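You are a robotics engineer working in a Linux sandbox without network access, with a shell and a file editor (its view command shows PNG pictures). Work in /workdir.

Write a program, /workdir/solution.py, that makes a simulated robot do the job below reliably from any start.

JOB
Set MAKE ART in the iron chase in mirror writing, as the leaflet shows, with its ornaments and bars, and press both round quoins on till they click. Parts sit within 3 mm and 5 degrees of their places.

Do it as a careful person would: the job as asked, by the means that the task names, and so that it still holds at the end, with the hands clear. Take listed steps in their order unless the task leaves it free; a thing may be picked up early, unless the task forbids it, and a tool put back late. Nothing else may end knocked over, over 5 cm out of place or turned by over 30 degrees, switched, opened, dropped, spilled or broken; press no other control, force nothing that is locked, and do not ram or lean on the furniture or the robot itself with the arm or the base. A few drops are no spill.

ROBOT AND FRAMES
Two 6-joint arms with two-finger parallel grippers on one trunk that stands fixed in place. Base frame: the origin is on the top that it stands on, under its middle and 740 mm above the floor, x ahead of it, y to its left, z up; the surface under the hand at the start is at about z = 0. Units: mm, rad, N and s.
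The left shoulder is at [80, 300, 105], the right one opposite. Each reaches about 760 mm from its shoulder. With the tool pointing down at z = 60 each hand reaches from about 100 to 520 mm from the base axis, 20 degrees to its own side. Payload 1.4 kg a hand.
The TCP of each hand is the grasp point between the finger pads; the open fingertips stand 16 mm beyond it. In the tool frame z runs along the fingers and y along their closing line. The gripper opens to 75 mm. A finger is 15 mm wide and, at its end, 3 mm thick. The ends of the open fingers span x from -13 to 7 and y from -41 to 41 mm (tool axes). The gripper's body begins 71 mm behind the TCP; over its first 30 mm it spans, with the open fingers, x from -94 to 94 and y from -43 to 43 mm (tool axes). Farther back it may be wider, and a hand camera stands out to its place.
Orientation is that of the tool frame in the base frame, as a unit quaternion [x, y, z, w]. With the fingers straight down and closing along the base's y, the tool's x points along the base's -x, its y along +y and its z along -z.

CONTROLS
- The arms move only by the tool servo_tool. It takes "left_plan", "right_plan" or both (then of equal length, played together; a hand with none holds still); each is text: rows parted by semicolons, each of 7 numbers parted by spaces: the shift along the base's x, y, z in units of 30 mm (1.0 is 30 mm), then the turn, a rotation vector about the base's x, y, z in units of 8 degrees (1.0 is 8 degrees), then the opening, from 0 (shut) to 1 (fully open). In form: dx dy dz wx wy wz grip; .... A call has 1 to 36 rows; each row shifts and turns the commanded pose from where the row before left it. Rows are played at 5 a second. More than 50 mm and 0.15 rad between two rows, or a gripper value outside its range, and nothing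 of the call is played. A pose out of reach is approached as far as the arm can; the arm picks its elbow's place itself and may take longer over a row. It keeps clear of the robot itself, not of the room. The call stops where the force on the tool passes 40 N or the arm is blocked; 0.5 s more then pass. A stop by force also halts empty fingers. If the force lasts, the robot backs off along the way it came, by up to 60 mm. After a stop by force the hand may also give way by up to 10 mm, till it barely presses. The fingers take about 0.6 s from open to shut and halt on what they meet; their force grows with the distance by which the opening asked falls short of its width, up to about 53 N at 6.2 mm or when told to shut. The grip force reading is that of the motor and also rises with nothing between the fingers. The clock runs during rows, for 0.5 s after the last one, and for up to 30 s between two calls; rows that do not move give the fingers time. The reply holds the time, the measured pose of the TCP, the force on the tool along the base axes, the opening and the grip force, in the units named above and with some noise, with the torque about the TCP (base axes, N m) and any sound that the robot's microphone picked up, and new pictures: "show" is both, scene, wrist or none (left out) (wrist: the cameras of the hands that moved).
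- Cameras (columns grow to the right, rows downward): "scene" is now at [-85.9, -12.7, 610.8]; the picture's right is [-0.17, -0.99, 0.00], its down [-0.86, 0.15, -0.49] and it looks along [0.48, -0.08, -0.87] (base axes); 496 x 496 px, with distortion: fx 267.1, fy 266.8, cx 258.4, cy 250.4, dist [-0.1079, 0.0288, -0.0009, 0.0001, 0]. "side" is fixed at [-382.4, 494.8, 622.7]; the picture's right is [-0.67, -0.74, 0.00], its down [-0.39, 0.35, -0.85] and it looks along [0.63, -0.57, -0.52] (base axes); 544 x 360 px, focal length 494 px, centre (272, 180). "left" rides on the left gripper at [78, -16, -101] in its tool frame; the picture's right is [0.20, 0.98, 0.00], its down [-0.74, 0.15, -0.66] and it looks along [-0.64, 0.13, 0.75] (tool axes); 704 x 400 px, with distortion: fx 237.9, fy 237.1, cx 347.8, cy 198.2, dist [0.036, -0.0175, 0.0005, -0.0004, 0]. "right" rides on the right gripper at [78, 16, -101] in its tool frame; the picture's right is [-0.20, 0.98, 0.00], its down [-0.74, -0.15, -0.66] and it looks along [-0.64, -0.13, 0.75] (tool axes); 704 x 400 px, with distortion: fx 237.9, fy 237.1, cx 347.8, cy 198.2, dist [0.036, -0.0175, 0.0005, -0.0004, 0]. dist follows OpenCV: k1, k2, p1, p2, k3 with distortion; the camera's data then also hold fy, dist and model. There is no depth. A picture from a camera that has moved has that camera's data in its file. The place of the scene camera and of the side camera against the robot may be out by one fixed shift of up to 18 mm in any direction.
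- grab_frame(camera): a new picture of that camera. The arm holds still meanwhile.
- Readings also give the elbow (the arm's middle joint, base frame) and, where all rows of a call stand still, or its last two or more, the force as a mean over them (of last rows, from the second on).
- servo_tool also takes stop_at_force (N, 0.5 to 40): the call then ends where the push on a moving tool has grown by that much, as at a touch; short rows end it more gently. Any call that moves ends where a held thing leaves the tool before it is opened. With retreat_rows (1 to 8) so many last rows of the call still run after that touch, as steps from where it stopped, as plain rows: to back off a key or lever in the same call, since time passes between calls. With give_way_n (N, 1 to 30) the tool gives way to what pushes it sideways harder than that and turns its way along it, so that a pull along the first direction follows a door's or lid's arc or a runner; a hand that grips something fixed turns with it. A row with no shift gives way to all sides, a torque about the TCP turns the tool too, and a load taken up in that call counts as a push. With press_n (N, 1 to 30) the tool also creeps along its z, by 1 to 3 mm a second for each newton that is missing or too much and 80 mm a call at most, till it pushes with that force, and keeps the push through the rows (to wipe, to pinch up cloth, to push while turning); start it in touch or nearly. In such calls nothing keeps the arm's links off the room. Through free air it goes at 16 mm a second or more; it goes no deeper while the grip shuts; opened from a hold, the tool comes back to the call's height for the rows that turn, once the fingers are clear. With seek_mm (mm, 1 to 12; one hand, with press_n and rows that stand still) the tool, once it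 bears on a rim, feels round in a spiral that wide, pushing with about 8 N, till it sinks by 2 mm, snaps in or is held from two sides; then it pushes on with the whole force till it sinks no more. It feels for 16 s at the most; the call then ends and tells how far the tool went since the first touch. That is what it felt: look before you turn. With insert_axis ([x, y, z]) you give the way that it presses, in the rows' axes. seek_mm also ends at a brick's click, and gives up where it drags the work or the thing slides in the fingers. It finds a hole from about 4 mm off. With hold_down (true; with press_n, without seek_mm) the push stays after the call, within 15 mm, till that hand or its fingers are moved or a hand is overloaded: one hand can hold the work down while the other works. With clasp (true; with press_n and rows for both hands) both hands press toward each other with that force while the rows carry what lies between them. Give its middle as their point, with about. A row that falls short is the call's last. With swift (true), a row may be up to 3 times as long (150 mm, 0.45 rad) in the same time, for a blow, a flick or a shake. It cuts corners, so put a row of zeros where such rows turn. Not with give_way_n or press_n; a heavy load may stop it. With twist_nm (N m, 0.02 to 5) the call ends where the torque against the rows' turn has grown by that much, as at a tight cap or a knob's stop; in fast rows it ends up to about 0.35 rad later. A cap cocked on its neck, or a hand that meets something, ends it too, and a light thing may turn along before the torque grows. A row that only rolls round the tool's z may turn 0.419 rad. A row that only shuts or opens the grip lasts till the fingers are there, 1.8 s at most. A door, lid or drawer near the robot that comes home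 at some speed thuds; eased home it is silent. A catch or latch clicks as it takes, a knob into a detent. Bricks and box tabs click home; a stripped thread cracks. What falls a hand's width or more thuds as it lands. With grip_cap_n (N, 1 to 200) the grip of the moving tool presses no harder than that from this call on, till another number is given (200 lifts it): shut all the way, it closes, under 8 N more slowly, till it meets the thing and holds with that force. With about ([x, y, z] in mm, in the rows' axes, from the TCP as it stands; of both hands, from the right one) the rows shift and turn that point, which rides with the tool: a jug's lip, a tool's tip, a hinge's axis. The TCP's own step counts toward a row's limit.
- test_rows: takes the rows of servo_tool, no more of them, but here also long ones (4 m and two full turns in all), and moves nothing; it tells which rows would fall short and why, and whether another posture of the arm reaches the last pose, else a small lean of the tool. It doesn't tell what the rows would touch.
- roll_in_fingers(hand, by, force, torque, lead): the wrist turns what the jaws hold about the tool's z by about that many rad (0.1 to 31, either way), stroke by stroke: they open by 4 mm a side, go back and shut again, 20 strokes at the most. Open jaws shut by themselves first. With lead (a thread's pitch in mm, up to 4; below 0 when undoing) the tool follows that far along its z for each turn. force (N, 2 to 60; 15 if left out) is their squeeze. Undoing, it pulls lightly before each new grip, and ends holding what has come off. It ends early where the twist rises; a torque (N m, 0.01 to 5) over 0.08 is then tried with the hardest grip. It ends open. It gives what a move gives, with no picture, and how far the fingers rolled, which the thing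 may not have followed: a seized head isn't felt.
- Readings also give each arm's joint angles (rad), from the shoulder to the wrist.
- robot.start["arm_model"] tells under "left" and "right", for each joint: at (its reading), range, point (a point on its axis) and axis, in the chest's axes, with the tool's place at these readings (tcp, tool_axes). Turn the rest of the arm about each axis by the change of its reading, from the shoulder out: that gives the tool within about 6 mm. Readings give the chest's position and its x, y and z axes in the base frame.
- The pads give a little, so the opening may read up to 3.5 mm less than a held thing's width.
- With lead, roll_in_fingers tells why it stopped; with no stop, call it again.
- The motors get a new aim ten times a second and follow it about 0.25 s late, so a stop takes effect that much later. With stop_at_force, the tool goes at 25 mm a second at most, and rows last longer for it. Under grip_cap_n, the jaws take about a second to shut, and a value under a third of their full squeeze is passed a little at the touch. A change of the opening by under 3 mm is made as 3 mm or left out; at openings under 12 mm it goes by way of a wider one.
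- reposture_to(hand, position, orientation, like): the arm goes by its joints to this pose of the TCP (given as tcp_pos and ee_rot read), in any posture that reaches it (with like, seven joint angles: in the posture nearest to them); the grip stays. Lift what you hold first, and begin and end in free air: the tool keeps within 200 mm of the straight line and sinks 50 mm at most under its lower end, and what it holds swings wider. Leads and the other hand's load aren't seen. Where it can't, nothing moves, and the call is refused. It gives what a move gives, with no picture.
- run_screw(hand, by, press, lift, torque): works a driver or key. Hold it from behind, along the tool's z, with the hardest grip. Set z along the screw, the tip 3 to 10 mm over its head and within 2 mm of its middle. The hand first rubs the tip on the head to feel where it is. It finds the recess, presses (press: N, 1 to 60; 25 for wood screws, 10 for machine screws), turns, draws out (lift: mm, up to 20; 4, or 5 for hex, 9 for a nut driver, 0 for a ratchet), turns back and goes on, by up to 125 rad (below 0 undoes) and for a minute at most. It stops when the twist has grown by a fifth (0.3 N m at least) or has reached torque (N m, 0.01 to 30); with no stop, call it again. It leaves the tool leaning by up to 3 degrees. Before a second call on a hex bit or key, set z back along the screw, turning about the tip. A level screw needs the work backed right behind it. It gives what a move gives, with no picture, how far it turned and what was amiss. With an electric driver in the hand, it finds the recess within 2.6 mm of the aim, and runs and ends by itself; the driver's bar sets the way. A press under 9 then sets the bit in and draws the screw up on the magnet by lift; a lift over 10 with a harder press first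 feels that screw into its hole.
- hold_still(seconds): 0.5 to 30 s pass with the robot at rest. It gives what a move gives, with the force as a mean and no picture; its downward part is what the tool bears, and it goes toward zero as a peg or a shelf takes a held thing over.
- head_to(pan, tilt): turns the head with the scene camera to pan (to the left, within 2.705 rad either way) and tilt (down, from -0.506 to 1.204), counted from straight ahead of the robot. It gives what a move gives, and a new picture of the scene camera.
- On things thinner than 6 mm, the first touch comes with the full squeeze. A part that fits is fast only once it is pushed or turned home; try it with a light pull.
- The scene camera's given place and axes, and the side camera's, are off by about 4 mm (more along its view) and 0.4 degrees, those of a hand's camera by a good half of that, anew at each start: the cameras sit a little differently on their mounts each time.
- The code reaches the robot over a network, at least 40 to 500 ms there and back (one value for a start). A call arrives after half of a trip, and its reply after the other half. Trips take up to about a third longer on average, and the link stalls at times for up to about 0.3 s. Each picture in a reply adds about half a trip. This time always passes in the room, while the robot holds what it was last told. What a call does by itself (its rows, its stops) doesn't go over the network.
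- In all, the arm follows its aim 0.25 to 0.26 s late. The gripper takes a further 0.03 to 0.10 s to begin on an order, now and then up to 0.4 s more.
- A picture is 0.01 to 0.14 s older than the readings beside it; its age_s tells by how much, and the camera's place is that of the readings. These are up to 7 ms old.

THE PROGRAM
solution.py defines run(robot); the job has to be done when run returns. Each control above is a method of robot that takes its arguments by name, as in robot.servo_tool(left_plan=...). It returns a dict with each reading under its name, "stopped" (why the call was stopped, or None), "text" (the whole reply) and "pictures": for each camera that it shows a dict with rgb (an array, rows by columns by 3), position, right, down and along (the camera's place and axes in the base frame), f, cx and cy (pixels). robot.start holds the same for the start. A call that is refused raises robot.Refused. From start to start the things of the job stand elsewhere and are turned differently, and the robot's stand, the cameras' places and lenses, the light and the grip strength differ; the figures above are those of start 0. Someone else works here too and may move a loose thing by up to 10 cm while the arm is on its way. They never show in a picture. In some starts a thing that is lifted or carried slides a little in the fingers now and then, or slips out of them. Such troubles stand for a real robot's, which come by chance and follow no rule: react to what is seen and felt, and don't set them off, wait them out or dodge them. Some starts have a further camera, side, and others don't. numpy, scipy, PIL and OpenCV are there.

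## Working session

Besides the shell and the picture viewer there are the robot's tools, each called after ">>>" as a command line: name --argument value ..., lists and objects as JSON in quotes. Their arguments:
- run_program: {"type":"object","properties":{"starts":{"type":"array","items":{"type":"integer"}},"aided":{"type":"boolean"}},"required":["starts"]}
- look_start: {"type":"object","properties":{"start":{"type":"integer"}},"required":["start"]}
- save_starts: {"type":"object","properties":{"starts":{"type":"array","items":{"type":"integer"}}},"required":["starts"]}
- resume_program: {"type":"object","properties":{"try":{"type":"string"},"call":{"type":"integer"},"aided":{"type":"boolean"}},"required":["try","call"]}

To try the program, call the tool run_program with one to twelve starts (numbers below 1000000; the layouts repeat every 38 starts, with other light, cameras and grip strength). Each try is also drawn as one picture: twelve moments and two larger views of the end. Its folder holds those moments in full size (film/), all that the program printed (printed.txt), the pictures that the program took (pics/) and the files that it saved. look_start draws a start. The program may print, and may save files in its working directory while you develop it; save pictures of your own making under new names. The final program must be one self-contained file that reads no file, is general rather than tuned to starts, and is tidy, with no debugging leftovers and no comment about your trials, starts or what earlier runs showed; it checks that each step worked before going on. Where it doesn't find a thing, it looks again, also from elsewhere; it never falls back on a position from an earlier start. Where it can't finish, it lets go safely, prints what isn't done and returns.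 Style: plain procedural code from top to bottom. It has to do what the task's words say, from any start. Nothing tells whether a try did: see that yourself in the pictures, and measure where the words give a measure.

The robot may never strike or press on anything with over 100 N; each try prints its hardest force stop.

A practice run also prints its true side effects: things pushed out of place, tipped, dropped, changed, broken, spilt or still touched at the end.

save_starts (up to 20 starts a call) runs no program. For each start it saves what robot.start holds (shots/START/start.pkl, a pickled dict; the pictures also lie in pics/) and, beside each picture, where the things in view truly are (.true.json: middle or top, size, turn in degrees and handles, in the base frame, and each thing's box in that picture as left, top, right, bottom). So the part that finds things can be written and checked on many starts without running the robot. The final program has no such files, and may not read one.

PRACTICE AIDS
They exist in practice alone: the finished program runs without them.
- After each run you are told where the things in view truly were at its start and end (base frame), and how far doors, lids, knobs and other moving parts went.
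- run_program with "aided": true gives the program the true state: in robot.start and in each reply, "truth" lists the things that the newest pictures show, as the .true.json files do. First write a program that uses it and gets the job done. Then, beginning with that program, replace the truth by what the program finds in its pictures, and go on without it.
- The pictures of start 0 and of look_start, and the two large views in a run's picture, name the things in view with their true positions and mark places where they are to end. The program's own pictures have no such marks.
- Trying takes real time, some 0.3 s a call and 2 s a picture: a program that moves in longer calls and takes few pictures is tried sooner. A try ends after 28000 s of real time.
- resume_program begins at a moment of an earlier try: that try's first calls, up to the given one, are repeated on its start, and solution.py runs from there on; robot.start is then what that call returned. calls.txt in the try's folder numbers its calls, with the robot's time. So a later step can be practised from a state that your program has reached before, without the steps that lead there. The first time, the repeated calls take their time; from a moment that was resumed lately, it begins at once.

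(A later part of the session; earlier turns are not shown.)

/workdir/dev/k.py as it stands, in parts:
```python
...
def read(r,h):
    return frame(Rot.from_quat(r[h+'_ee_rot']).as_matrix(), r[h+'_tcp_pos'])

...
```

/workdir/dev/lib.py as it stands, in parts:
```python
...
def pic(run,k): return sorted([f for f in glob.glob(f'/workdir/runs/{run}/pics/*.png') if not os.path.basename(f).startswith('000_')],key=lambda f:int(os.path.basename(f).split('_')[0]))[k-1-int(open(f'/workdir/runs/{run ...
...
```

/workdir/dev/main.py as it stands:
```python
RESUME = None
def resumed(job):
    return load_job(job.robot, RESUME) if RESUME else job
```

```bash
cd /workdir && grep -v 'TEXT test\|travel\| settle' runs/039_start32/trace.txt | tail -52 | cut -c1-180; echo; grep -v 'TEXT test\|travel\| settle' runs/039_start19/trace.txt | tail -12 | cut -c1-180
```

```text
[95 155s]   send left [712.03 430.46  50.47] lag [  4.  16. -19.  13.   8.   5.] F [-10.07, -2.31, -1.84] open 13.0 53.1
[95 155s]  look #24 left
[95 155s]  fit long bar share 0.03 2 d [  0.1    0.05  -0.71  -1.67 -17.19  -1.38] sd [ 1.48  0.44  1.21 10.28 19.55  9.84] at [719.14 433.14  32.53] -150.15
[95 155s]  fit long bar share 0.27 26 d [ 1.53  0.68 -6.99  6.43 62.19  5.04] sd [2.94 0.38 0.96 9.93 8.9  6.81] at [718.29 431.88  26.24] -149.78
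[96 157s]   send left [709.14 431.59  30.6 ] lag [  2. -29.  30. -20.   7.   6.] F [10.82, 2.09, 0.66] open 13.0 52.7
[97 160s]   send left [708.62 431.3   21.61] lag [ 2. 40.  5. -3. -7.  7.] F [0.71, -0.28, 4.66] open 13.0 53.5
[98 161s]   send left [709.83 430.84  21.2 ] lag [ 2. 40. -0.  8. -3.  7.] F [-3.5, -1.17, 4.82] open 30.0 0.1
[99 164s]   send left [709.84 430.57  59.03] lag [  1.  34. -34.  22.  -1.   3.] F [-11.65, -2.71, -1.11] open 30.0 0.1
[100 165s]   send left [710.11 431.08  56.66] lag [  1.  20. -20.  14.  -2.   5.] F [-4.93, -0.86, -0.35] open 74.9 0.1
[101 167s]   send left [710.23 430.92  68.13] lag [  1. -17.  -4.  -3.  -1.   3.] F [6.31, 1.05, -0.19] open 74.9 0.2
[102 170s]   send left [598.51 411.2  130.61] lag [  3. -18.   9.  12. -13.  -8.] F [7.91, 1.56, 2.2] open 74.9 0.1
[103 171s]   send left [598.51 411.2  130.61] lag [  3. -18.   9.  10. -12.  -8.] F [8.42, 1.48, 2.57] open 74.9 0.1
[103 171s]  look #25 left
[103 171s] STATE 4 long bar
[103 171s] SETBACK GIVEUP no long bar is to be seen
[103 171s] PLAN out quoin (np.float64(48.0), np.float64(-11.0)) -670.0
[104 173s]   send left [597.84 410.39 131.91] lag [  2. -20.  15.   2.  -4.  -5.] F [6.12, 1.28, 1.59] open 45.8 0.0
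[105 179s]   send left [373.06 -75.98  56.39] lag [ -5. -19.  13. -14.  14.   2.] F [2.16, -3.66, -0.35] open 45.8 0.0
[106 180s]   send left [373.06 -75.98  56.39] lag [ -5. -19.  13. -13.  12.   2.] F [1.95, -3.03, -0.07] open 45.8 0.0
[106 180s]  look #26 left
[106 180s]  fit quoin share 0.85 61 d [ 7.99  0.88 -0.4   1.23  0.58  1.11] sd [  1.15   0.22   0.47   6.67   6.   133.37] at [388.   -70.98  -0.4 ] 29.14
[107 182s]   send left [381.15 -70.48  56.57] lag [  3. -17.   7.  -4.   7.  -6.] F [2.33, -5.95, 0.32] open 45.8 0.0
[108 182s]   send left [381.15 -70.38  56.57] lag [  3. -16.   6.  -3.   7.  -6.] F [1.41, -4.31, 0.31] open 45.8 0.0
[108 182s]  look #27 left
[108 182s]  fit quoin share 0.9 64 d [ 0.79  0.2  -0.81  0.26  0.03  0.27] sd [ 0.91  0.25  0.41  6.63  6.   66.74] at [388.59 -70.42  -0.81] 29.09
[109 184s]   send left [381.28 -70.    44.93] lag [  5. -18.  23. -25. -11.  -5.] F [1.2, -3.3, 0.97] open 45.8 0.1
[110 187s]   send left [378.68 -65.92  19.57] lag [  4.  18.   2. -12.  -9.  -5.] F [-2.75, 2.11, 3.21] open 46.0 0.3
[111 188s]   send left [378.8  -66.09  19.78] lag [  4.  17.   4. -41. -11.  -8.] F [-2.7, 2.7, 2.59] open 46.0 0.2
[112 190s]   send left [382.83 -73.51  23.1 ] lag [  4.  17.   5. -15. -10.  -3.] F [-0.34, 0.29, 1.31] open 45.8 0.0
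[113 191s]   send left [381.16 -71.69  20.45] lag [ 4. 16.  1. 10. -7.  1.] F [-1.16, 2.12, 1.25] open 45.8 0.0
[114 193s]   send left [381.61 -70.8   20.89] lag [  4.  17.   2.   7. -13.   2.] F [-1.99, 3.23, 1.25] open 24.4 53.7
[115 195s]   send left [380.   -69.85  57.59] lag [  3. -20. -21.  12.  -3.   4.] F [-0.17, -0.6, -2.85] open 24.4 53.0
[116 196s]   send left [380.   -69.85  57.69] lag [  3. -19. -21.  12.  -3.   4.] F [-0.17, -0.31, -2.37] open 24.4 53.0
[116 196s]  look #28 left
[116 196s]  fit quoin share 0.48 25 d [ 0.45  0.32  2.2  -0.58  0.46 -0.06] sd [ 1.26  0.45  0.29 10.09 18.17 10.69] at [387.48 -67.59  38.51] 29.11
[116 196s]  fit quoin share 0.64 32 d [ -0.8    0.73   2.86 -11.39 -48.3    9.85] sd [ 2.06  0.64  0.38 10.51 17.22 10.79] at [386.2  -67.85  39.17] 29.68
[116 196s] SETBACK the left hand did not get through
[117 202s]   send left [ 312.02 -121.1    49.26] lag [  1.   9.  11. -15. -15.  -4.] F [-0.32, -0.11, 1.14] open 24.4 52.9
[118 203s]   send left [ 312.02 -121.09   49.16] lag [  1.   9.  11. -13. -13.  -4.] F [-0.29, -0.05, 0.59] open 24.4 53.4
[118 203s]  look #29 left
[118 203s]  fit quoin share 0.6 30 d [-0.22  0.02 -0.24  0.93  7.9  -1.39] sd [ 1.22  0.48  0.29 10.01 17.2  10.63] at [ 310.93 -126.12   30.04] -89.78
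[119 205s]   send left [ 309.62 -122.13   25.98] lag [ -3.   6.  11. -13. -15.   2.] F [0.8, 0.46, 0.69] open 24.4 53.7
[120 207s]   send left [ 310.04 -123.07   25.75] lag [ -2.   5.  10. -16. -15.  -2.] F [0.39, 0.22, 0.48] open 24.4 52.7
[121 208s]   send left [ 309.5  -122.7    25.33] lag [ -2. -29.   6. -16. -16.   9.] F [0.6, -0.47, -2.65] open 24.4 53.2
[122 210s]   send left [ 309.72 -124.01   28.2 ] lag [ -2. -29.   5. -13. -11.   9.] F [1.7, -1.7, -2.3] open 24.4 53.0
[123 212s]   send left [ 309.72 -124.44   21.59] lag [ -2.  30.   1. -13.  11.   1.] F [-2.78, 3.54, 3.06] open 24.4 53.4
[124 214s]   send left [ 308.03 -123.94   20.05] lag [ -2.  26.   0. -16.  18.  -0.] F [-3.76, 4.76, 4.21] open 42.2 0.0
[125 216s]   send left [ 309.07 -124.59   58.92] lag [ -2. -15. -14.  16.   6.  -0.] F [-0.17, 0.13, -2.48] open 42.4 0.0
[126 218s]   send left [ 308.07 -123.99   60.25] lag [ -3. -14. -12.   7.   9.  -1.] F [-0.98, 0.56, -1.96] open 75.0 0.0
[126 218s] STATE end
[127 220s]   send left [ 308.86 -124.87   64.08] lag [ -3. -23.  -4.   3.   9.  -0.] F [0.47, -0.59, -1.96] open 75.0 0.2
[130 227s]   send left [212.62 403.72 141.14] lag [ 4. -1. 10.  5. 10.  7.] F [2.59, 0.74, 1.85] open 75.0 0.1

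[158 312s]   send right [ 519.34 -772.52   39.19] lag [  5. -20.  -1. -19.  -8.  -3.] F [5.25, -4.81, -0.64] open 24.5 51.2
[159 314s]   send right [ 522.22 -773.4    30.82] lag [  3.  29. -15.  -3.  -8.  -5.] F [-0.17, -0.22, 1.13] open 24.5 51.0
[160 316s]   send right [ 522.02 -773.28   29.93] lag [  2.  28. -18.  -1.  -6.  -2.] F [-5.51, 4.35, 0.35] open 41.6 0.0
[161 318s]   send right [ 522.93 -773.71   60.75] lag [  4.  24. -18.  17.  -8.  -3.] F [-7.3, 6.34, -1.62] open 41.6 0.0
[162 320s]   send right [ 522.82 -774.33   61.75] lag [  3.  23. -16.  17.  -5.  -1.] F [-1.18, 1.15, -0.05] open 74.5 0.0
[163 322s]   send right [ 442.55 -695.64  132.64] lag [ -4. -23.  27.   0.  12.  -6.] F [5.3, -4.51, 1.59] open 74.5 0.1
[164 323s]   send right [ 442.55 -695.64  132.64] lag [ -4. -23.  25.   0.  11.  -6.] F [4.23, -3.48, 1.52] open 74.5 0.1
[164 323s]  look #41 right
[164 323s] STATE 12 quoin
[164 323s] SETBACK GIVEUP no quoin is to be seen
[164 323s] STATE end
[167 328s]   send right [ 214.29 -405.07  144.34] lag [  5. -12.  30.  -5.   4.  -4.] F [1.13, -1.83, 1.29] open 74.5 0.1
```

```bash
cd /workdir && python3 - <<'EOF'
exec(open('dev/lib.py').read())
ims=[cv2.imread(pic('039_start32',25)),cv2.imread(pic('039_start19',41)),cv2.imread(pic('039_start32',24)),cv2.imread(pic('039_start19',40))]
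cv2.imwrite('v/a.png',np.vstack([np.hstack(ims[:2]),np.hstack(ims[2:])]))
EOF
```

```text
(no output)
```

View /workdir/v/a.png

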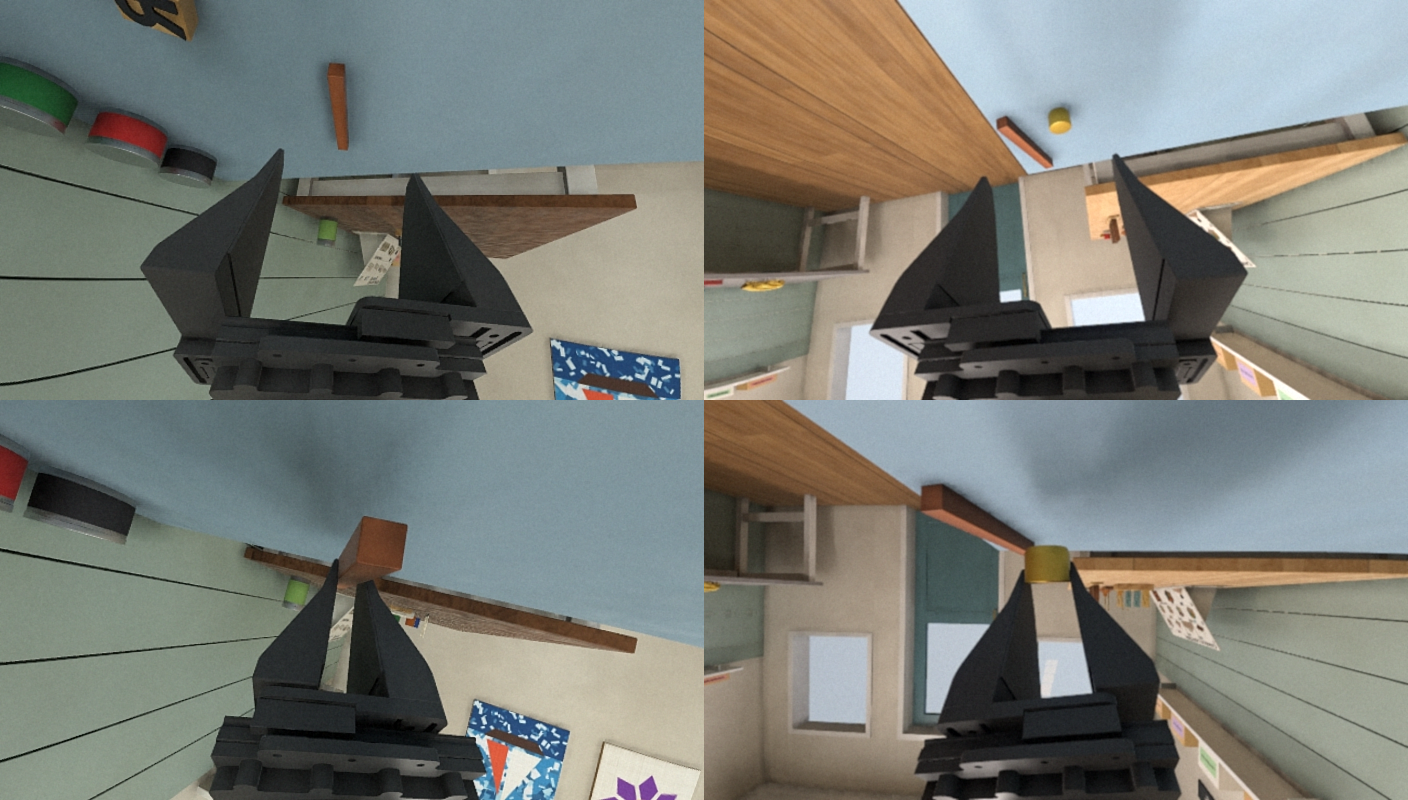

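```bash
cd /workdir; ls; ls src dev; wc -l src/*; cat build.sh
```

```text
__pycache__
allt.pkl
build.sh
dev
fing.pkl
leaflets.pkl
parts.pkl
parts2.pkl
pics
rect.py
runs
shots
solution.py
src
start0
stats.py
t.sh
v
views.pkl
views2.pkl
dev:
a1.py
a10.py
a11.py
a12.py
a2.py
a3.py
a4.py
a5.py
a6.py
a7.py
a8.py
a9.py
b1.py
b2.py
b3.py
b4.py
b5.py
b6.py
b7.py
bias.py
bias2.py
c1.py
c2.py
c3.py
c4.py
c5.py
c6.py
c7.py
c8.py
c9.py
d31.py
dragt.py
e036.txt
e1.py
e2.py
e3.py
ed.py
ex.py
f1.py
f2.py
f3.py
fake.py
fart.py
foot.py
g1.py
g2.py
g3.py
g4.py
g5.py
g6.py
g7.py
g8.py
gq.py
guard2.py
h1.py
h2.py
h3.py
hooks.py
k.py
kin.py
l1.py
l2.py
l3.py
l4.py
l5.py
lib.py
main.py
meas.py
moved.py
p1.py
p2.py
p3.py
q1.py
r.py
reach.py
reach2.py
sl.py
sum.py
vis0.py
w1.py
w2.py
w3.py
w4.py
w5.py
z1.py

src:
10_head.py
20_geom.py
30_edges.py
40_room.py
50_move.py
60_look.py
70_find.py
80_plan.py
85_work.py
87_quoin.py
90_run.py
   79 src/10_head.py
  124 src/20_geom.py
  235 src/30_edges.py
  105 src/40_room.py
  311 src/50_move.py
  203 src/60_look.py
  277 src/70_find.py
  203 src/80_plan.py
  198 src/85_work.py
   92 src/87_quoin.py
  168 src/90_run.py
 1995 total
#!/bin/bash
# usage: build.sh dev/main.py  (dev build)  |  build.sh final
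cd /workdir
if [ "$1" = final ]; then cat src/*.py | grep -v '#D$' > solution.py; else cat src/*.py dev/hooks.py "$@" > solution.py; fi
python3 -m py_compile solution.py
```

```bash
cd /workdir; ./build.sh final; sed -n 1,560p solution.py
```

```text
"""Sets the printing form MAKE ART in the iron chase and locks it with the two quoins.

Units are mm, rad and N. Poses are 4 x 4 matrices. The frame of the chase and of each part has its
origin in the middle of its underside, x along the lines of type and y up the letters.
"""
import re
from itertools import product
from types import SimpleNamespace as Record

import cv2
import numpy as np
from scipy.ndimage import gaussian_filter1d, maximum_filter1d
from scipy.spatial.transform import Rotation

# ---------------------------------------------------------------- the form, as the leaflet shows it

OUTER, INNER, WALL_TOP, FLOOR = (102.5, 83.8), (88.5, 69.8), 13., 5.
PINS, PIN_TOP = ((-75.5, 14.2), (20.5, -56.8)), 15.
BLOCK_TOP, GLYPH_TOP, QUOIN_FOOT = 21., 23.2, 11.1
SIZE = {'M': (40, 42, BLOCK_TOP), 'A': (34, 42, BLOCK_TOP), 'K': (33, 42, BLOCK_TOP), 'E': (28, 42, BLOCK_TOP),
        'R': (32, 42, BLOCK_TOP), 'T': (30, 42, BLOCK_TOP), 'diamond': (20, 42, BLOCK_TOP),
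        'tree': (20, 42, BLOCK_TOP), 'long bar': (136, 14, 14), 'side bar': (110, 14, 14), 'quoin': (26, 26, 19)}
HALF_TURN_ALIKE = ('diamond', 'long bar', 'side bar')
LENGTHWISE = {'long bar': 0, 'side bar': 1}   # the chase's axis along which a bar lies
GLYPHS = {
    'M': [[(-18, 18.6), (-18, -18.4), (-11.1, -18.4), (-10.7, 6.7), (-3.4, -12.8), (3.4, -12.8), (10.7, 6.7),
           (11.1, -18.4), (18, -18.4), (18, 18.6), (7.3, 18.6), (0, -2.5), (-7.3, 18.6)]],
    'A': [[(-3.8, 18.5), (-14.9, -18.3), (-7.3, -18.3), (-5.1, -11), (5.1, -11), (7.3, -18.3), (14.9, -18.3),
           (3.8, 18.5)], [(0, 5.4), (3, -4.4), (-3, -4.4)]],
    'K': [[(14.3, 18.4), (7.3, 18.4), (7.2, .8), (-5.4, 18.4), (-13.6, 18.4), (-3.5, 3.7), (-14.2, -18.3),
           (-6, -18.3), (1.8, -2.9), (7.3, -4.2), (7.3, -18.3), (14.3, -18.3)]],
    'E': [[(11.9, 18.3), (-11.9, 18.3), (-11.9, 11.5), (4.9, 11.5), (4.9, 3.2), (-8.2, 3.2), (-8.2, -3.2),
           (4.9, -3.2), (4.9, -11.5), (-11.9, -11.5), (-11.9, -18.3), (11.9, -18.3)]],
    'R': [[(13.8, 18.5), (-1.7, 18.5), (-7.9, 16.9), (-12, 12.8), (-13.7, 7.6), (-12.1, 1.9), (-6.3, -3.3),
           (-14, -18.5), (-5.8, -18.5), (1.7, -3.7), (6.7, -3.8), (6.7, -18.5), (13.8, -18.5)],
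          [(-6.2, 10), (-2.2, 12), (6.7, 11.9), (6.7, 2.8), (-3.3, 2.9), (-6.3, 5.8)]],
    'T': [[(-12.9, 18.4), (-12.9, 11.2), (-3.6, 11.2), (-3.6, -18.5), (3.6, -18.5), (3.6, 11.2), (12.9, 11.2),
           (12.9, 18.4)]],
    'diamond': [[(0, 15), (-8, 0), (0, -15), (8, 0)]],
    'tree': [[(0, 18.8), (-5.6, 2), (-2.6, 1.4), (-7.8, -11.4), (-2, -11.7), (-1.9, -19), (1.9, -19), (2, -11.7),
              (7.8, -11.4), (2.6, 1.4), (5.6, 2)]]}
# Kind, x, y and turn of each place in the chase, in the leaflet's order.
PLACES = (('M', 68.5, 48.8, 0), ('A', 31.5, 48.8, 0), ('K', -2, 48.8, 0), ('E', -32.5, 48.8, 0),
          ('long bar', 20.5, 20.8, 0),
          ('diamond', 78.5, -7.2, 0), ('A', 51.5, -7.2, 0), ('R', 18.5, -7.2, 0), ('T', -12.5, -7.2, 0),
          ('tree', -37.5, -7.2, 0),
          ('long bar', 20.5, -35.2, 0), ('side bar', -54.5, 14.8, np.pi / 2),
          ('quoin', *PINS[0], 0), ('quoin', *PINS[1], 0))

# ---------------------------------------------------------------- the robot

HANDS = ('left', 'right')
BASE = {'left': np.array([60., 300., 105.]), 'right': np.array([60., -300., 105.])}
JOINT_AT = np.array([[0, 0, 0], [20, 0, 0], [20, 0, 264], [265, 0, 324], [265, 0, 250], [265, 0, 250]], float)
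JOINT_AXIS = np.array([[0, 0, 1], [0, 1, 0], [0, 1, 0], [0, 1, 0], [1, 0, 0], [0, 0, 1]], float)
JOINT_LOW = np.array([-2.55, -1.50, -1.17, -3.05, -1.48, -2.05])
JOINT_HIGH = np.array([2.55, 2.0, 1.45, -0.04, 1.48, 2.05])
# How far a joint's command has to lead it, backward and forward, and how much more for each mm of reach.
FRICTION = np.array([[-.0045, -.002, -.009, -.008, -.006, -.0065], [.0045, .006, .008, .005, .006, .0065]])
PER_REACH = np.array([[0, -3.6e-5, 0, 0, 0, 0], [0, 1.1e-5, 1.4e-5, 0, 0, 0]])
BACKLASH = np.array([.003, .0015, 0, 0, 0, 0])         # how far a link trails its motor
STIFFNESS = np.array([80, 80, 80, 10, 10, 10]) * 1e3   # N mm for each rad that a joint is held off its command
SHOULDER, WRIST = [1], [3, 4, 5]
TIP = np.array([0., 0., 18.])
DOWN = np.diag([-1., 1., -1.])
# Outline of a finger as its camera sees it: tool x, distance from its gripping face, tool z.
FINGER = np.array([[-47.2, 2.1, -33], [-10.7, -.1, 8], [-1.8, .2, 16], [5.2, 1.4, 16], [6.3, 2.5, 16],
                   [6.5, 7.5, -12.5], [6.7, 21.4, -46]])
MOUNT = {'left': ((-.599, -.4884, 1.3038), (78, -16, -101)), 'right': ((-.5152, -.6325, 1.6896), (78, 16, -101))}


class GiveUp(Exception):
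    """The job can't be carried on."""


class Setback(Exception):
    """A step didn't work; it can be tried anew after a fresh look."""


# ---------------------------------------------------------------- geometry

def rot(vector):
    return cv2.Rodrigues(np.asarray(vector, float))[0]


def turn_of(R):
    return Rotation.from_matrix(R).as_rotvec()


def frame(R=np.eye(3), p=(0, 0, 0)):
    T = np.eye(4)
    T[:3, :3], T[:3, 3] = R, p
    return T


def shift(x, y, z):
    return frame(p=(x, y, z))


def flat(x, y, yaw, z=0.):
    return frame(rot([0, 0, yaw]), (x, y, z))


def inv(T):
    return frame(T[:3, :3].T, -T[:3, :3].T @ T[:3, 3])


def apply(T, points):
    return np.asarray(points, float) @ T[:3, :3].T + T[:3, 3]


def nudged(T, twist):
    return T @ frame(rot(twist[3:]), twist[:3])


def twist_between(A, B):
    D = inv(A) @ B
    return np.r_[D[:3, 3], turn_of(D[:3, :3])]


def yaw_of(T):
    return np.arctan2(T[1, 0] - T[0, 1], T[0, 0] + T[1, 1])


def levelled(T, z=0.):
    return flat(T[0, 3], T[1, 3], yaw_of(T), z)


def wrap(angle, period=2 * np.pi):
    return (angle + period / 2) % period - period / 2


def tool(p, yaw, lean=0., side=0.):
    """A tool pose with the fingers down; lean swings them away from the camera, side along their closing line."""
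    return frame(rot([0, 0, yaw]) @ rot([0, -lean, 0]) @ rot([side, 0, 0]) @ DOWN, p)


def chain(hand, q):
    """The tool pose at joint angles q, with a point on each joint's axis and that axis."""
    G, points, axes = frame(p=BASE[hand]), [], []
    for at, axis, angle in zip(JOINT_AT, JOINT_AXIS, q):
        points.append(apply(G, at))
        axes.append(G[:3, :3] @ axis)
        R = rot(axis * angle)
        G = G @ frame(R, at - R @ at)
    return G @ frame(DOWN, (221, 0, 83.7)), np.array(points), np.array(axes)


def fk(hand, q):
    return chain(hand, q)[0]


def ik(hand, T):
    """Joint angles for one tool pose or a stack of them."""
    wrist = T[..., :3, :3] @ np.array([-44, 0, -166.3]) + T[..., :3, 3] - BASE[hand]
    yaw = np.arctan2(wrist[..., 1], wrist[..., 0])
    R, c, s = T[..., :3, :3] @ DOWN, np.cos(yaw)[..., None], np.sin(yaw)[..., None]
    ahead, across = c * R[..., 0, :] + s * R[..., 1, :], c * R[..., 1, :] - s * R[..., 0, :]
    side = -np.arcsin(np.clip(across[..., 2], -1, 1))
    pitch = np.arctan2(ahead[..., 2], R[..., 2, 2])
    roll = np.arctan2(across[..., 0], across[..., 1])
    r = np.hypot(wrist[..., 0], wrist[..., 1]) - 20 + 74 * np.sin(pitch)
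    z = wrist[..., 2] + 74 * np.cos(pitch)
    upper, fore = 264., np.hypot(245, 60)
    bend = np.arccos(np.clip((r * r + z * z - upper ** 2 - fore ** 2) / (2 * upper * fore), -1, 1))
    shoulder = np.arctan2(r, z) - np.arctan2(fore * np.sin(bend), upper + fore * np.cos(bend))
    elbow = bend - np.arctan2(245, 60)
    return np.stack([yaw, shoulder, elbow, pitch - shoulder - elbow, side, roll], -1)


def joint_room(q):
    return np.minimum(q - JOINT_LOW, JOINT_HIGH - q).min(-1)


def box(pose, low, high):
    return inv(pose), np.array(low, float), np.array(high, float)


def part_box(kind, pose):
    x, y, z = SIZE[kind]
    return box(pose, (-x / 2, -y / 2, 0), (x / 2, y / 2, z))


def chase_boxes(pose):
    (ox, oy), (ix, iy) = OUTER, INNER
    return [box(pose, (-ox, iy, 0), (ox, oy, WALL_TOP)), box(pose, (-ox, -oy, 0), (ox, -iy, WALL_TOP)),
            box(pose, (ix, -oy, 0), (ox, oy, WALL_TOP)), box(pose, (-ox, -oy, 0), (-ix, oy, WALL_TOP)),
            box(pose, (-ox, -oy, 0), (ox, oy, FLOOR))]


def hidden(eye, points, boxes):
    """Which points have one of the boxes between them and the eye."""
    out = np.zeros(len(points), bool)
    for into, low, high in boxes:
        start = apply(into, eye)
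        way = apply(into, points) - start
        way[np.abs(way) < 1e-9] = 1e-9
        a, b = (low + .15 - start) / way, (high - .15 - start) / way
        enter, leave = np.minimum(a, b).max(1), np.maximum(a, b).min(1)
        out |= (enter < leave) & (enter < .999) & (leave > 0)
    return out


# ---------------------------------------------------------------- fitting a thing's edges to a picture

def view_of(picture):
    U, _, Vt = np.linalg.svd(np.array([picture['right'], picture['down'], picture['along']]).T)
    K = np.array([[picture['f'], 0, picture['cx']], [0, picture.get('fy', picture['f']), picture['cy']], [0, 0, 1]])
    rgb = picture['rgb'].astype(np.float32)
    return Record(pose=frame(U @ Vt, picture['position']), K=K, rgb=rgb, free=np.ones(rgb.shape[:2], np.uint8),
                  dist=np.array(picture.get('dist', np.zeros(5)), float))


def pixels(view, points):
    """Pixel places of points given in the camera's frame."""
    depth = np.maximum(points[..., 2], 1e-3)
    x, y = points[..., 0] / depth, points[..., 1] / depth
    k1, k2, p1, p2, k3 = view.dist
    r = np.minimum(x * x + y * y, 3.6)
    u, v = x * k + 2 * p1 * x * y + p2 * (r + 2 * x * x), y * k + 2 * p2 * x * y + p1 * (r + 2 * y * y)
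    return np.clip(np.stack([view.K[0, 0] * u + view.K[0, 2], view.K[1, 1] * v + view.K[1, 2]], -1), -9999, 9999)


def sample(image, uv, how=cv2.INTER_LINEAR):
    uv = uv.astype(np.float32)
    return cv2.remap(image, uv[..., 0], uv[..., 1], how, borderValue=0)


def line(a, b, step, trim=1.5):
    """Rows of point and direction along an edge."""
    a, b = np.array(a, float), np.array(b, float)
    length = np.linalg.norm(b - a)
    count = max(1, int(round((length - 2 * trim) / step)))
    places = trim + (length - 2 * trim) * (np.arange(count) + .5) / count
    return np.c_[a + places[:, None] * (b - a) / length, np.tile((b - a) / length, (count, 1))]


def corners(x, y, z):
    return [(x, y, z), (-x, y, z), (-x, -y, z), (x, -y, z)]


def outline(points, step):
    return np.vstack([line(a, b, step) for a, b in zip(points, points[1:] + points[:1])
                      if np.linalg.norm(np.subtract(a, b)) > 3.5])


def circle(x, y, z, radius, count):
    a = np.arange(count) * 2 * np.pi / count
    return np.c_[x + radius * np.cos(a), y + radius * np.sin(a), 0 * a + z, -np.sin(a), np.cos(a), 0 * a]


def glyph_mask(kind):
    """The glyph on a grid of 0.2 mm that spans 60 mm."""
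    return cv2.fillPoly(np.zeros((301, 301), np.uint8),
                        [np.rint((np.array(p) + 30) * 5).astype(np.int32) for p in GLYPHS[kind]], 1)


SOFT_GLYPHS = {kind: cv2.GaussianBlur(glyph_mask(kind).astype(np.float32), (0, 0), 5) for kind in GLYPHS}


def edges_of(kind, eye):
    """The edges of a thing that an eye sees, both in the thing's frame."""
    if kind == 'chase':
        edges = np.vstack([outline(corners(*OUTER, WALL_TOP), 3), outline(corners(*OUTER, 0), 12),
                           outline(corners(*INNER, WALL_TOP), 3)])
        return edges[~hidden(eye, edges[:, :3], chase_boxes(np.eye(4)))]
    x, y, z = np.array(SIZE[kind]) * (.5, .5, 1)
    if kind == 'quoin':
        toward, spread = np.arctan2(eye[1], eye[0]), np.arccos(min(1., x / np.hypot(*eye[:2])))
        top, foot = circle(0, 0, z, x - .3, 48), circle(0, 0, 0, QUOIN_FOOT, 32)
        flanks = [line((x * np.cos(a), x * np.sin(a), 8), (x * np.cos(a), x * np.sin(a), z), 1.5)
                  for a in (toward - spread, toward + spread)]
        return np.vstack([top, foot[foot[:, :2] @ eye[:2] > QUOIN_FOOT * (x + .35 * eye[2])]] + flanks)
    step, x, y, z = (2, x, y, z) if kind in GLYPHS else (2.5, x - .25, y - .25, z - .25)
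    top, foot = corners(x, y, z), corners(x, y, 0)
    edges = np.vstack([outline(top, step), outline(foot, step)] + [line(a, b, step) for a, b in zip(top, foot)])
    edges = edges[~hidden(eye, edges[:, :3], [box(np.eye(4), (-x, -y, 0), (x, y, z))])]
    if kind not in GLYPHS:
        return edges
    glyph = np.vstack([outline([(*p, GLYPH_TOP) for p in shape], step) for shape in GLYPHS[kind]])
    glyph[(eye[0] - glyph[:, 0]) * glyph[:, 4] > (eye[1] - glyph[:, 1]) * glyph[:, 3], 2] = z
    outward = np.r_[np.full(len(edges), -1.2), np.full(len(glyph), 1.2)][:, None]
    edges, mask = np.vstack([edges, glyph]), glyph_mask(kind)
    beside = edges[:, :2] + outward * np.c_[edges[:, 4], -edges[:, 3]]
    covered = np.zeros(len(edges), bool)
    for height in np.linspace(z, GLYPH_TOP, 3):
        on_ray = beside + (eye[:2] - beside) * np.maximum(height - edges[:, 2:3], 0) / (eye[2] - edges[:, 2:3])
        cell = np.clip(np.rint((on_ray + 30) * 5).astype(int), 0, 300)
        covered |= (mask[cell[:, 1], cell[:, 0]] > 0) & (edges[:, 2] > z - .1)
    return edges[~covered]


def finger_edges(opening):
    edges = []
    for side in (-1, 1):
        p = FINGER * (1, side, 1) + (0, side * opening / 2, 0)
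        edges += [line(p[0], p[1], 1, 2), line(p[1], p[2], 1, .8), line(p[3], p[4], 1, .8),
                  line(p[4], p[5], 1.5, 2), line(p[5], p[6], 1.5, 2)]
    return np.vstack(edges)


def mask_gripper(view, mount, opening):
    """Marks the gripper's own pixels as not free."""
    hulls = [np.array([(x, y, z) for x, z in ((11, -58), (-60, -58), (11, -150), (-60, -150)) for y in (-45, 45)])]
    for side in (-1, 1):
        tip = np.vstack([FINGER[1:6], [(6.5, 0, -12.5), (-29, 0, -12.5), (-29, 5, -12.5)]])
        root = np.array([(6.5, 0, -12.5), (6.5, 7.5, -12.5), (-29, 0, -12.5), (8, 26, -52), (8, 26, -75),
                         (8, 0, -75), (-70, 0, -58), (-60, 26, -75)])
        hulls += [p * (1, side, 1) + (0, side * opening / 2, 0) for p in (tip, root)]
    for hull in hulls:
        uv = np.rint(pixels(view, apply(inv(mount), hull))).astype(np.int32)
        cv2.fillConvexPoly(view.free, cv2.convexHull(uv), 0)
    view.free = cv2.erode(view.free, np.ones((5, 5), np.uint8))


def probe_edges(view, pose, edges, reach):
    """For each edge point: how a twist of the pose moves it across its edge, and the contrast along that way."""
    points = edges[:, :3]
    uv = pixels(view, apply(pose, points))
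    tangent = pixels(view, apply(pose, points + edges[:, 3:])) - uv
    tangent /= np.linalg.norm(tangent, axis=1, keepdims=True) + 1e-9
    normal = tangent[:, ::-1] * (1, -1)
    steps = np.diag([1e-2] * 3 + [1e-4] * 3)
    slopes = np.stack([((pixels(view, apply(nudged(pose, s), points)) - uv) * normal).sum(1) / s.sum()
                       for s in steps], 1)
    across = np.arange(-reach - 3, reach + 3.01, .5)
    grid = uv[:, None] + across[None, :, None] * normal[:, None]
    colours = np.mean([sample(view.rgb, grid + s * tangent[:, None], cv2.INTER_CUBIC)
                       for s in (-1.5, -.5, .5, 1.5)], 0)
    inside = ((grid > 4) & (grid < np.array(view.free.shape[::-1]) - 5)).all(2)
    free = (sample(view.free, grid, cv2.INTER_NEAREST) > 0) & inside & (apply(pose, points)[:, 2:] > 20)
    change = 2 * np.linalg.norm(gaussian_filter1d(colours, 1.6, axis=1, order=1), axis=2)
    contrast = free * change / (np.linalg.norm(gaussian_filter1d(colours, 3, axis=1), axis=2) + 40)
    return slopes, across[6:-6], contrast[:, 6:-6], free[:, 6:-6]


def fit_edges(view, guess, doubt, visible):
    """Fits a pose in the camera's frame. doubt is the covariance of the guess; visible(pose) gives the edges."""
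    scales = np.linalg.cholesky(doubt + 1e-12 * np.eye(6))
    u, random = np.zeros(6), np.random.default_rng(0)
    failed = Record(pose=guess, twist=np.zeros(6), doubt=doubt, share=0., count=0, expected=0)
    for spread in (1, .4, .15):
        pose = nudged(guess, scales @ u)
        edges = visible(pose)
        if len(edges) < 8:
            return failed
        slopes, _, _, free = probe_edges(view, pose, edges, 4)
        if free.any(1).sum() < 8:
            return failed
        reach = 3 * spread * np.percentile(np.linalg.norm(slopes @ scales, axis=1)[free.any(1)], 80)
        if reach < 2:
            break
        reach = int(np.clip(reach, 4, 70))
        slopes, across, contrast, free = probe_edges(view, pose, edges, reach)
        used = free.any(1)
        A, contrast, free = slopes[used] @ scales, contrast[used], free[used]
        peaks = np.clip((contrast * (contrast >= maximum_filter1d(contrast, 5, axis=1)) - .008) / .04, 0, 1)
        mean, cov = np.zeros(6), np.eye(6) * spread ** 2
        for _ in range(9):
            tries = np.vstack([mean, random.multivariate_normal(mean, cov, 2000)])
            blur = max(2., .4 * np.sqrt(np.median(((A @ cov) * A).sum(1))))
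            reward = np.where(free, np.minimum(gaussian_filter1d(peaks, blur, axis=1) * blur * 2.507, 1), .3)
            cell = np.clip(np.rint((tries @ A.T + reach) * 2).astype(int), 0, len(across) - 1)
            score = reward[np.arange(len(A)), cell].sum(1) - .5 * ((tries + u) ** 2).sum(1)
            best = tries[np.argsort(-score)[:50]]
            mean, cov = best[:16].mean(0), 1.3 * np.cov(best.T) + 1e-8 * np.eye(6)
        u = u + mean
    for reach, noise in ((4, 1.5), (3, 1.), (2, .6), (2, .4)):
        pose = nudged(guess, scales @ u)
        edges = visible(pose)
        if len(edges) < 8:
            return failed
        slopes, across, contrast, free = probe_edges(view, pose, edges, reach)
        A, middle = slopes @ scales, contrast[:, 1:-1]
        is_peak = (middle > contrast[:, :-2]) & (middle >= contrast[:, 2:]) & free[:, :-2] & free[:, 2:]
        merit = is_peak * np.minimum(middle, .08) * np.exp(-(across[1:-1] / reach) ** 2)
        k, i = merit.argmax(1) + 1, np.arange(len(A))
        before, peak, after = contrast[i, k - 1], contrast[i, k], contrast[i, k + 1]
        found = across[k] + np.clip(.25 * (before - after) / np.minimum(before - 2 * peak + after, -1e-9), -1, 1)
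        trust, step = np.clip((peak - .008) / .04, 0, 1) * (merit.max(1) > 0), np.zeros(6)
        for _ in range(5):
            weight = trust / (1 + ((found - A @ step) / noise) ** 2) ** 2
            information = (A.T * weight) @ A + np.eye(6)
            step = np.linalg.solve(information, (A.T * weight) @ found - u)
        u = u + step
    count = int(((np.abs(found - A @ step) < 1) & (trust > .1)).sum())
    expected = free[:, len(across) // 2].sum()
    return Record(pose=nudged(guess, scales @ u), twist=scales @ u, count=count, expected=expected,
                  doubt=scales @ np.linalg.inv(information) @ scales.T, share=count / max(1, expected))


def overhang(view, kind, pose, covers):
    """How far along its length a bar lies from that pose, going by where the colour of its top ends."""
    half, top, eye = SIZE[kind][0] / 2, SIZE[kind][2], apply(inv(pose), view.pose[:3, 3])
    along, shifts = np.arange(-half - 35, half + 36), np.arange(-30, 31)
    points = np.c_[along, 0 * along, 0 * along + top]
    uv = pixels(view, apply(inv(view.pose) @ pose, points))[None]
    shown = (sample(view.free, uv, cv2.INTER_NEAREST)[0] > 0) & ~hidden(eye, points, covers)
    logs, middle = np.log(sample(view.rgb, uv)[0] + 10), shown & (np.abs(along) < .7 * half)
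    if middle.sum() < 10:
        return 0
    own = np.median(logs[middle & (logs.sum(1) >= np.percentile(logs[middle].sum(1), 70))], 0)
    alike = np.linalg.norm(np.diff(logs - own), axis=1) < .2
    shown &= logs.max(1) > own.max() - .6
    enter = along - shifts[:, None]
    leave = enter + (along - eye[0]) * top / (eye[2] - top)
    past = (np.minimum(enter, leave) > half) | (np.maximum(enter, leave) < -half)
    wrong = (shown & np.where(alike, past, np.abs(enter) < half)).sum(1) + .1 * np.abs(shifts)
    return shifts[wrong.argmin()] if wrong[shifts == 0] - wrong.min() > 2.5 else 0


def fit_thing(view, kind, guess, doubt, covers=(), held=False):
    """Fits a thing's pose in the base frame; covers are boxes in the frame of the guess that may hide it."""
    to_camera = inv(view.pose) @ guess

    def visible(pose):
        edges = edges_of(kind, inv(pose)[:3, 3])
        if kind == 'chase':
            return edges[~hidden(inv(pose)[:3, 3], edges[:, :3], covers)]
        return edges[~hidden(inv(to_camera)[:3, 3], apply(inv(to_camera) @ pose, edges[:, :3]), covers)]

    fit = fit_edges(view, to_camera, doubt, visible)
    if kind in LENGTHWISE and not held:
        moved = [(into @ inv(to_camera) @ fit.pose, low, high) for into, low, high in covers]
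        along = overhang(view, kind, view.pose @ fit.pose, moved)
        if along:
            other = fit_edges(view, to_camera @ shift(fit.twist[0] + along, 0, 0), doubt, visible)
            fit = other if other.share > fit.share else fit
    fit.pose = view.pose @ fit.pose
    return fit


def spread_of(*sigmas):
    return np.diag(np.square(sigmas))


# ---------------------------------------------------------------- room for the hand

def finger_points(opening):
    """Points all over both fingers, in the tool's frame."""
    points = []
    for height in (0, 2, 4, 7, 10, 13, 16, 19, 23, 28, 36, 46, 52, 59, 70):
        thick = np.interp(height, (0, 28.5, 62, 70), (3, 7.5, 21.4, 26))
        back = np.interp(height, (0, 8, 36, 46, 59, 70), (-2, -11, -37, -52, -80, -92))
        for x in np.linspace(back, 6.5, int(min((6.5 - back) / 4, 6)) + 2):
            points += [(x, side * (opening / 2 + depth), 16 - height) for side in (-1, 1) for depth in (0, thick)]
    return np.array(points)


def hand_balls(hand, opening):
    """The hand and wrist as rows of centre and radius, in the tool's frame."""
    fingers = finger_points(opening)
    body = [(x, y, -87, 20) for x in (-74, -52, -30, -8) for y in (-44, -22, 0, 22, 44)]
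    body += [(-44, 0, z, 42) for z in (-130, -165, -200, -240)]
    body += [(*MOUNT[hand][1], 18), (50, MOUNT[hand][1][1], -110, 14), (20, MOUNT[hand][1][1], -115, 14)]
    return np.vstack([np.c_[fingers, np.zeros(len(fingers))], body])


def part_balls(kind, pose):
    """Points on a part's lower and upper rim, as balls without radius."""
    x, y, z = np.array(SIZE[kind]) * (.5, .5, 1)
    rims = [circle(0, 0, h, x, 16) if kind == 'quoin' else outline(corners(x, y, h), 4) for h in (0, z)]
    points = np.vstack([rim[:, :3] for rim in rims] + ([] if kind == 'quoin' else [corners(x, y, 0)]))
    return np.c_[apply(pose, points), np.zeros(len(points))]


def distances(points, boxes):
    """How far each point is from the nearest box; inside one it is below zero."""
    least = np.full(points.shape[:-1], np.inf)
    for into, low, high in boxes:
        local = apply(into, points)
        beyond = np.maximum(low - local, local - high)
        least = np.minimum(least, np.linalg.norm(np.maximum(beyond, 0), axis=-1) + np.minimum(beyond.max(-1), 0))
    return least


def clearance(poses, balls, boxes):
    """The least distance between the boxes and the balls, carried to each of the poses."""
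    return (distances(np.array([apply(T, balls[:, :3]) for T in poses]), boxes) - balls[:, 3]).min()


def lowest(pose, balls):
    return (apply(pose, balls[:, :3])[:, 2] - balls[:, 3]).min()


def robot_boxes():
    """The mast of the head and the feet of the arms."""
    boxes = [box(flat(0, 0, yaw), (-52, -52, -50), (52, 22, 60)) for yaw in np.arange(8) * np.pi / 4]
    boxes.append(box(frame(rot([0, -.28, 0]), (0, 0, 40)), (-32, -32, 0), (32, 32, 600)))
    for hand in HANDS:
        foot = shift(*BASE[hand][:2], 0)
        boxes += [box(foot, (-52, -52, -50), (52, 52, 150)), box(foot, (-42, -105, -50), (42, 105, 22))]
    return boxes


def drawn_back(boxes, part):
    """The boxes, each made so much narrower that it is clear of a part which seems to reach into it."""
    rim = part_balls(part.kind, part.pose)[:, :3] * (1, 1, 0)
    backs = [max(0., 5 - distances(rim, [one]).min()) * np.array([1, 1, 0]) for one in boxes]
    return [(into, low + back, high - back) for (into, low, high), back in zip(boxes, backs)]


def pose_of(job, part):
    return part.pose if part.seat is None else job.chase @ part.seat


def obstacles(job, arm=None, near=None, without=None):
    """Boxes for all that the arm's hand must not meet; with near, parts far from that point are left out."""
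    boxes = drawn_back(robot_boxes(), without) if without is not None and without.seat is None else robot_boxes()
    boxes += job.furniture + chase_boxes(job.chase)[:4]
    boxes += [box(flat(*BASE[other.hand][:2], other.rest), (-170, -65, 125), (265, 65, 480))
              for other in job.arms.values() if arm is not None and other is not arm]
    boxes += [box(job.chase, (x - 3, y - 3, 0), (x + 3, y + 3, PIN_TOP)) for x, y in PINS]
    for part in job.parts:
        if part is without or part.held:
            continue
        pose = pose_of(job, part)
        if near is None or np.linalg.norm(pose[:2, 3] - near[:2]) < 220:
            into, low, high = part_box(part.kind, pose)
            boxes.append((into, low, high + (0, 0, 1.5 if part.kind in GLYPHS else 0)))
    return boxes


def foot_room(hand, poses):
    """About how much nearer to the foot of an arm the robot would let this hand come, at each of the poses."""
    balls = np.array([(-20, 22, -54, 108), (-20, -22, -54, 108), (*MOUNT[hand][1], 76), (-2, 0, 6, 75)])
    points = np.einsum('pij,nj->pni', poses[:, :3, :3], balls[:, :3]) + poses[:, None, :3, 3]
    points -= np.where(points[..., 1:2] > 0, BASE['left'], BASE['right'])
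    points[..., 2] = np.maximum(points[..., 2] - 19, 0)
    return (np.linalg.norm(points, axis=2) - balls[:, 3]).min(1)


def reachable(job, arm, poses, margin=.04):
    poses = np.array(poses)
    return (joint_room(ik(arm.hand, poses) - job.belief[arm.slots]) > margin) & (foot_room(arm.hand, poses) > -20)


def raised(pose, by):
    return shift(0, 0, by) @ pose


# ---------------------------------------------------------------- moving an arm

def read_joints(hand, reply):
    return ik(hand, frame(Rotation.from_quat(reply[hand + '_ee_rot']).as_matrix(), reply[hand + '_tcp_pos']))


def new_arm(hand, reply):
    """q is the joints' reading, aim their command, and play what the links lag behind the reading. troubles are
    postures in which a step went wrong, and levels are points of the table as this arm has measured them."""
    q, first = read_joints(hand, reply), 6 * HANDS.index(hand)
    return Record(hand=hand, slots=slice(first, first + 6), q=q, aim=q.copy(), play=np.zeros(6),
                  mount=frame(rot(MOUNT[hand][0]), MOUNT[hand][1]), opening=reply[hand + '_opening'],
                  asked=75., load=None, troubles=[], levels=[], parked=False, rest=.6 * np.sign(BASE[hand][1]))


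def true_joints(job, arm):
    return arm.q + job.belief[arm.slots] + arm.play
```

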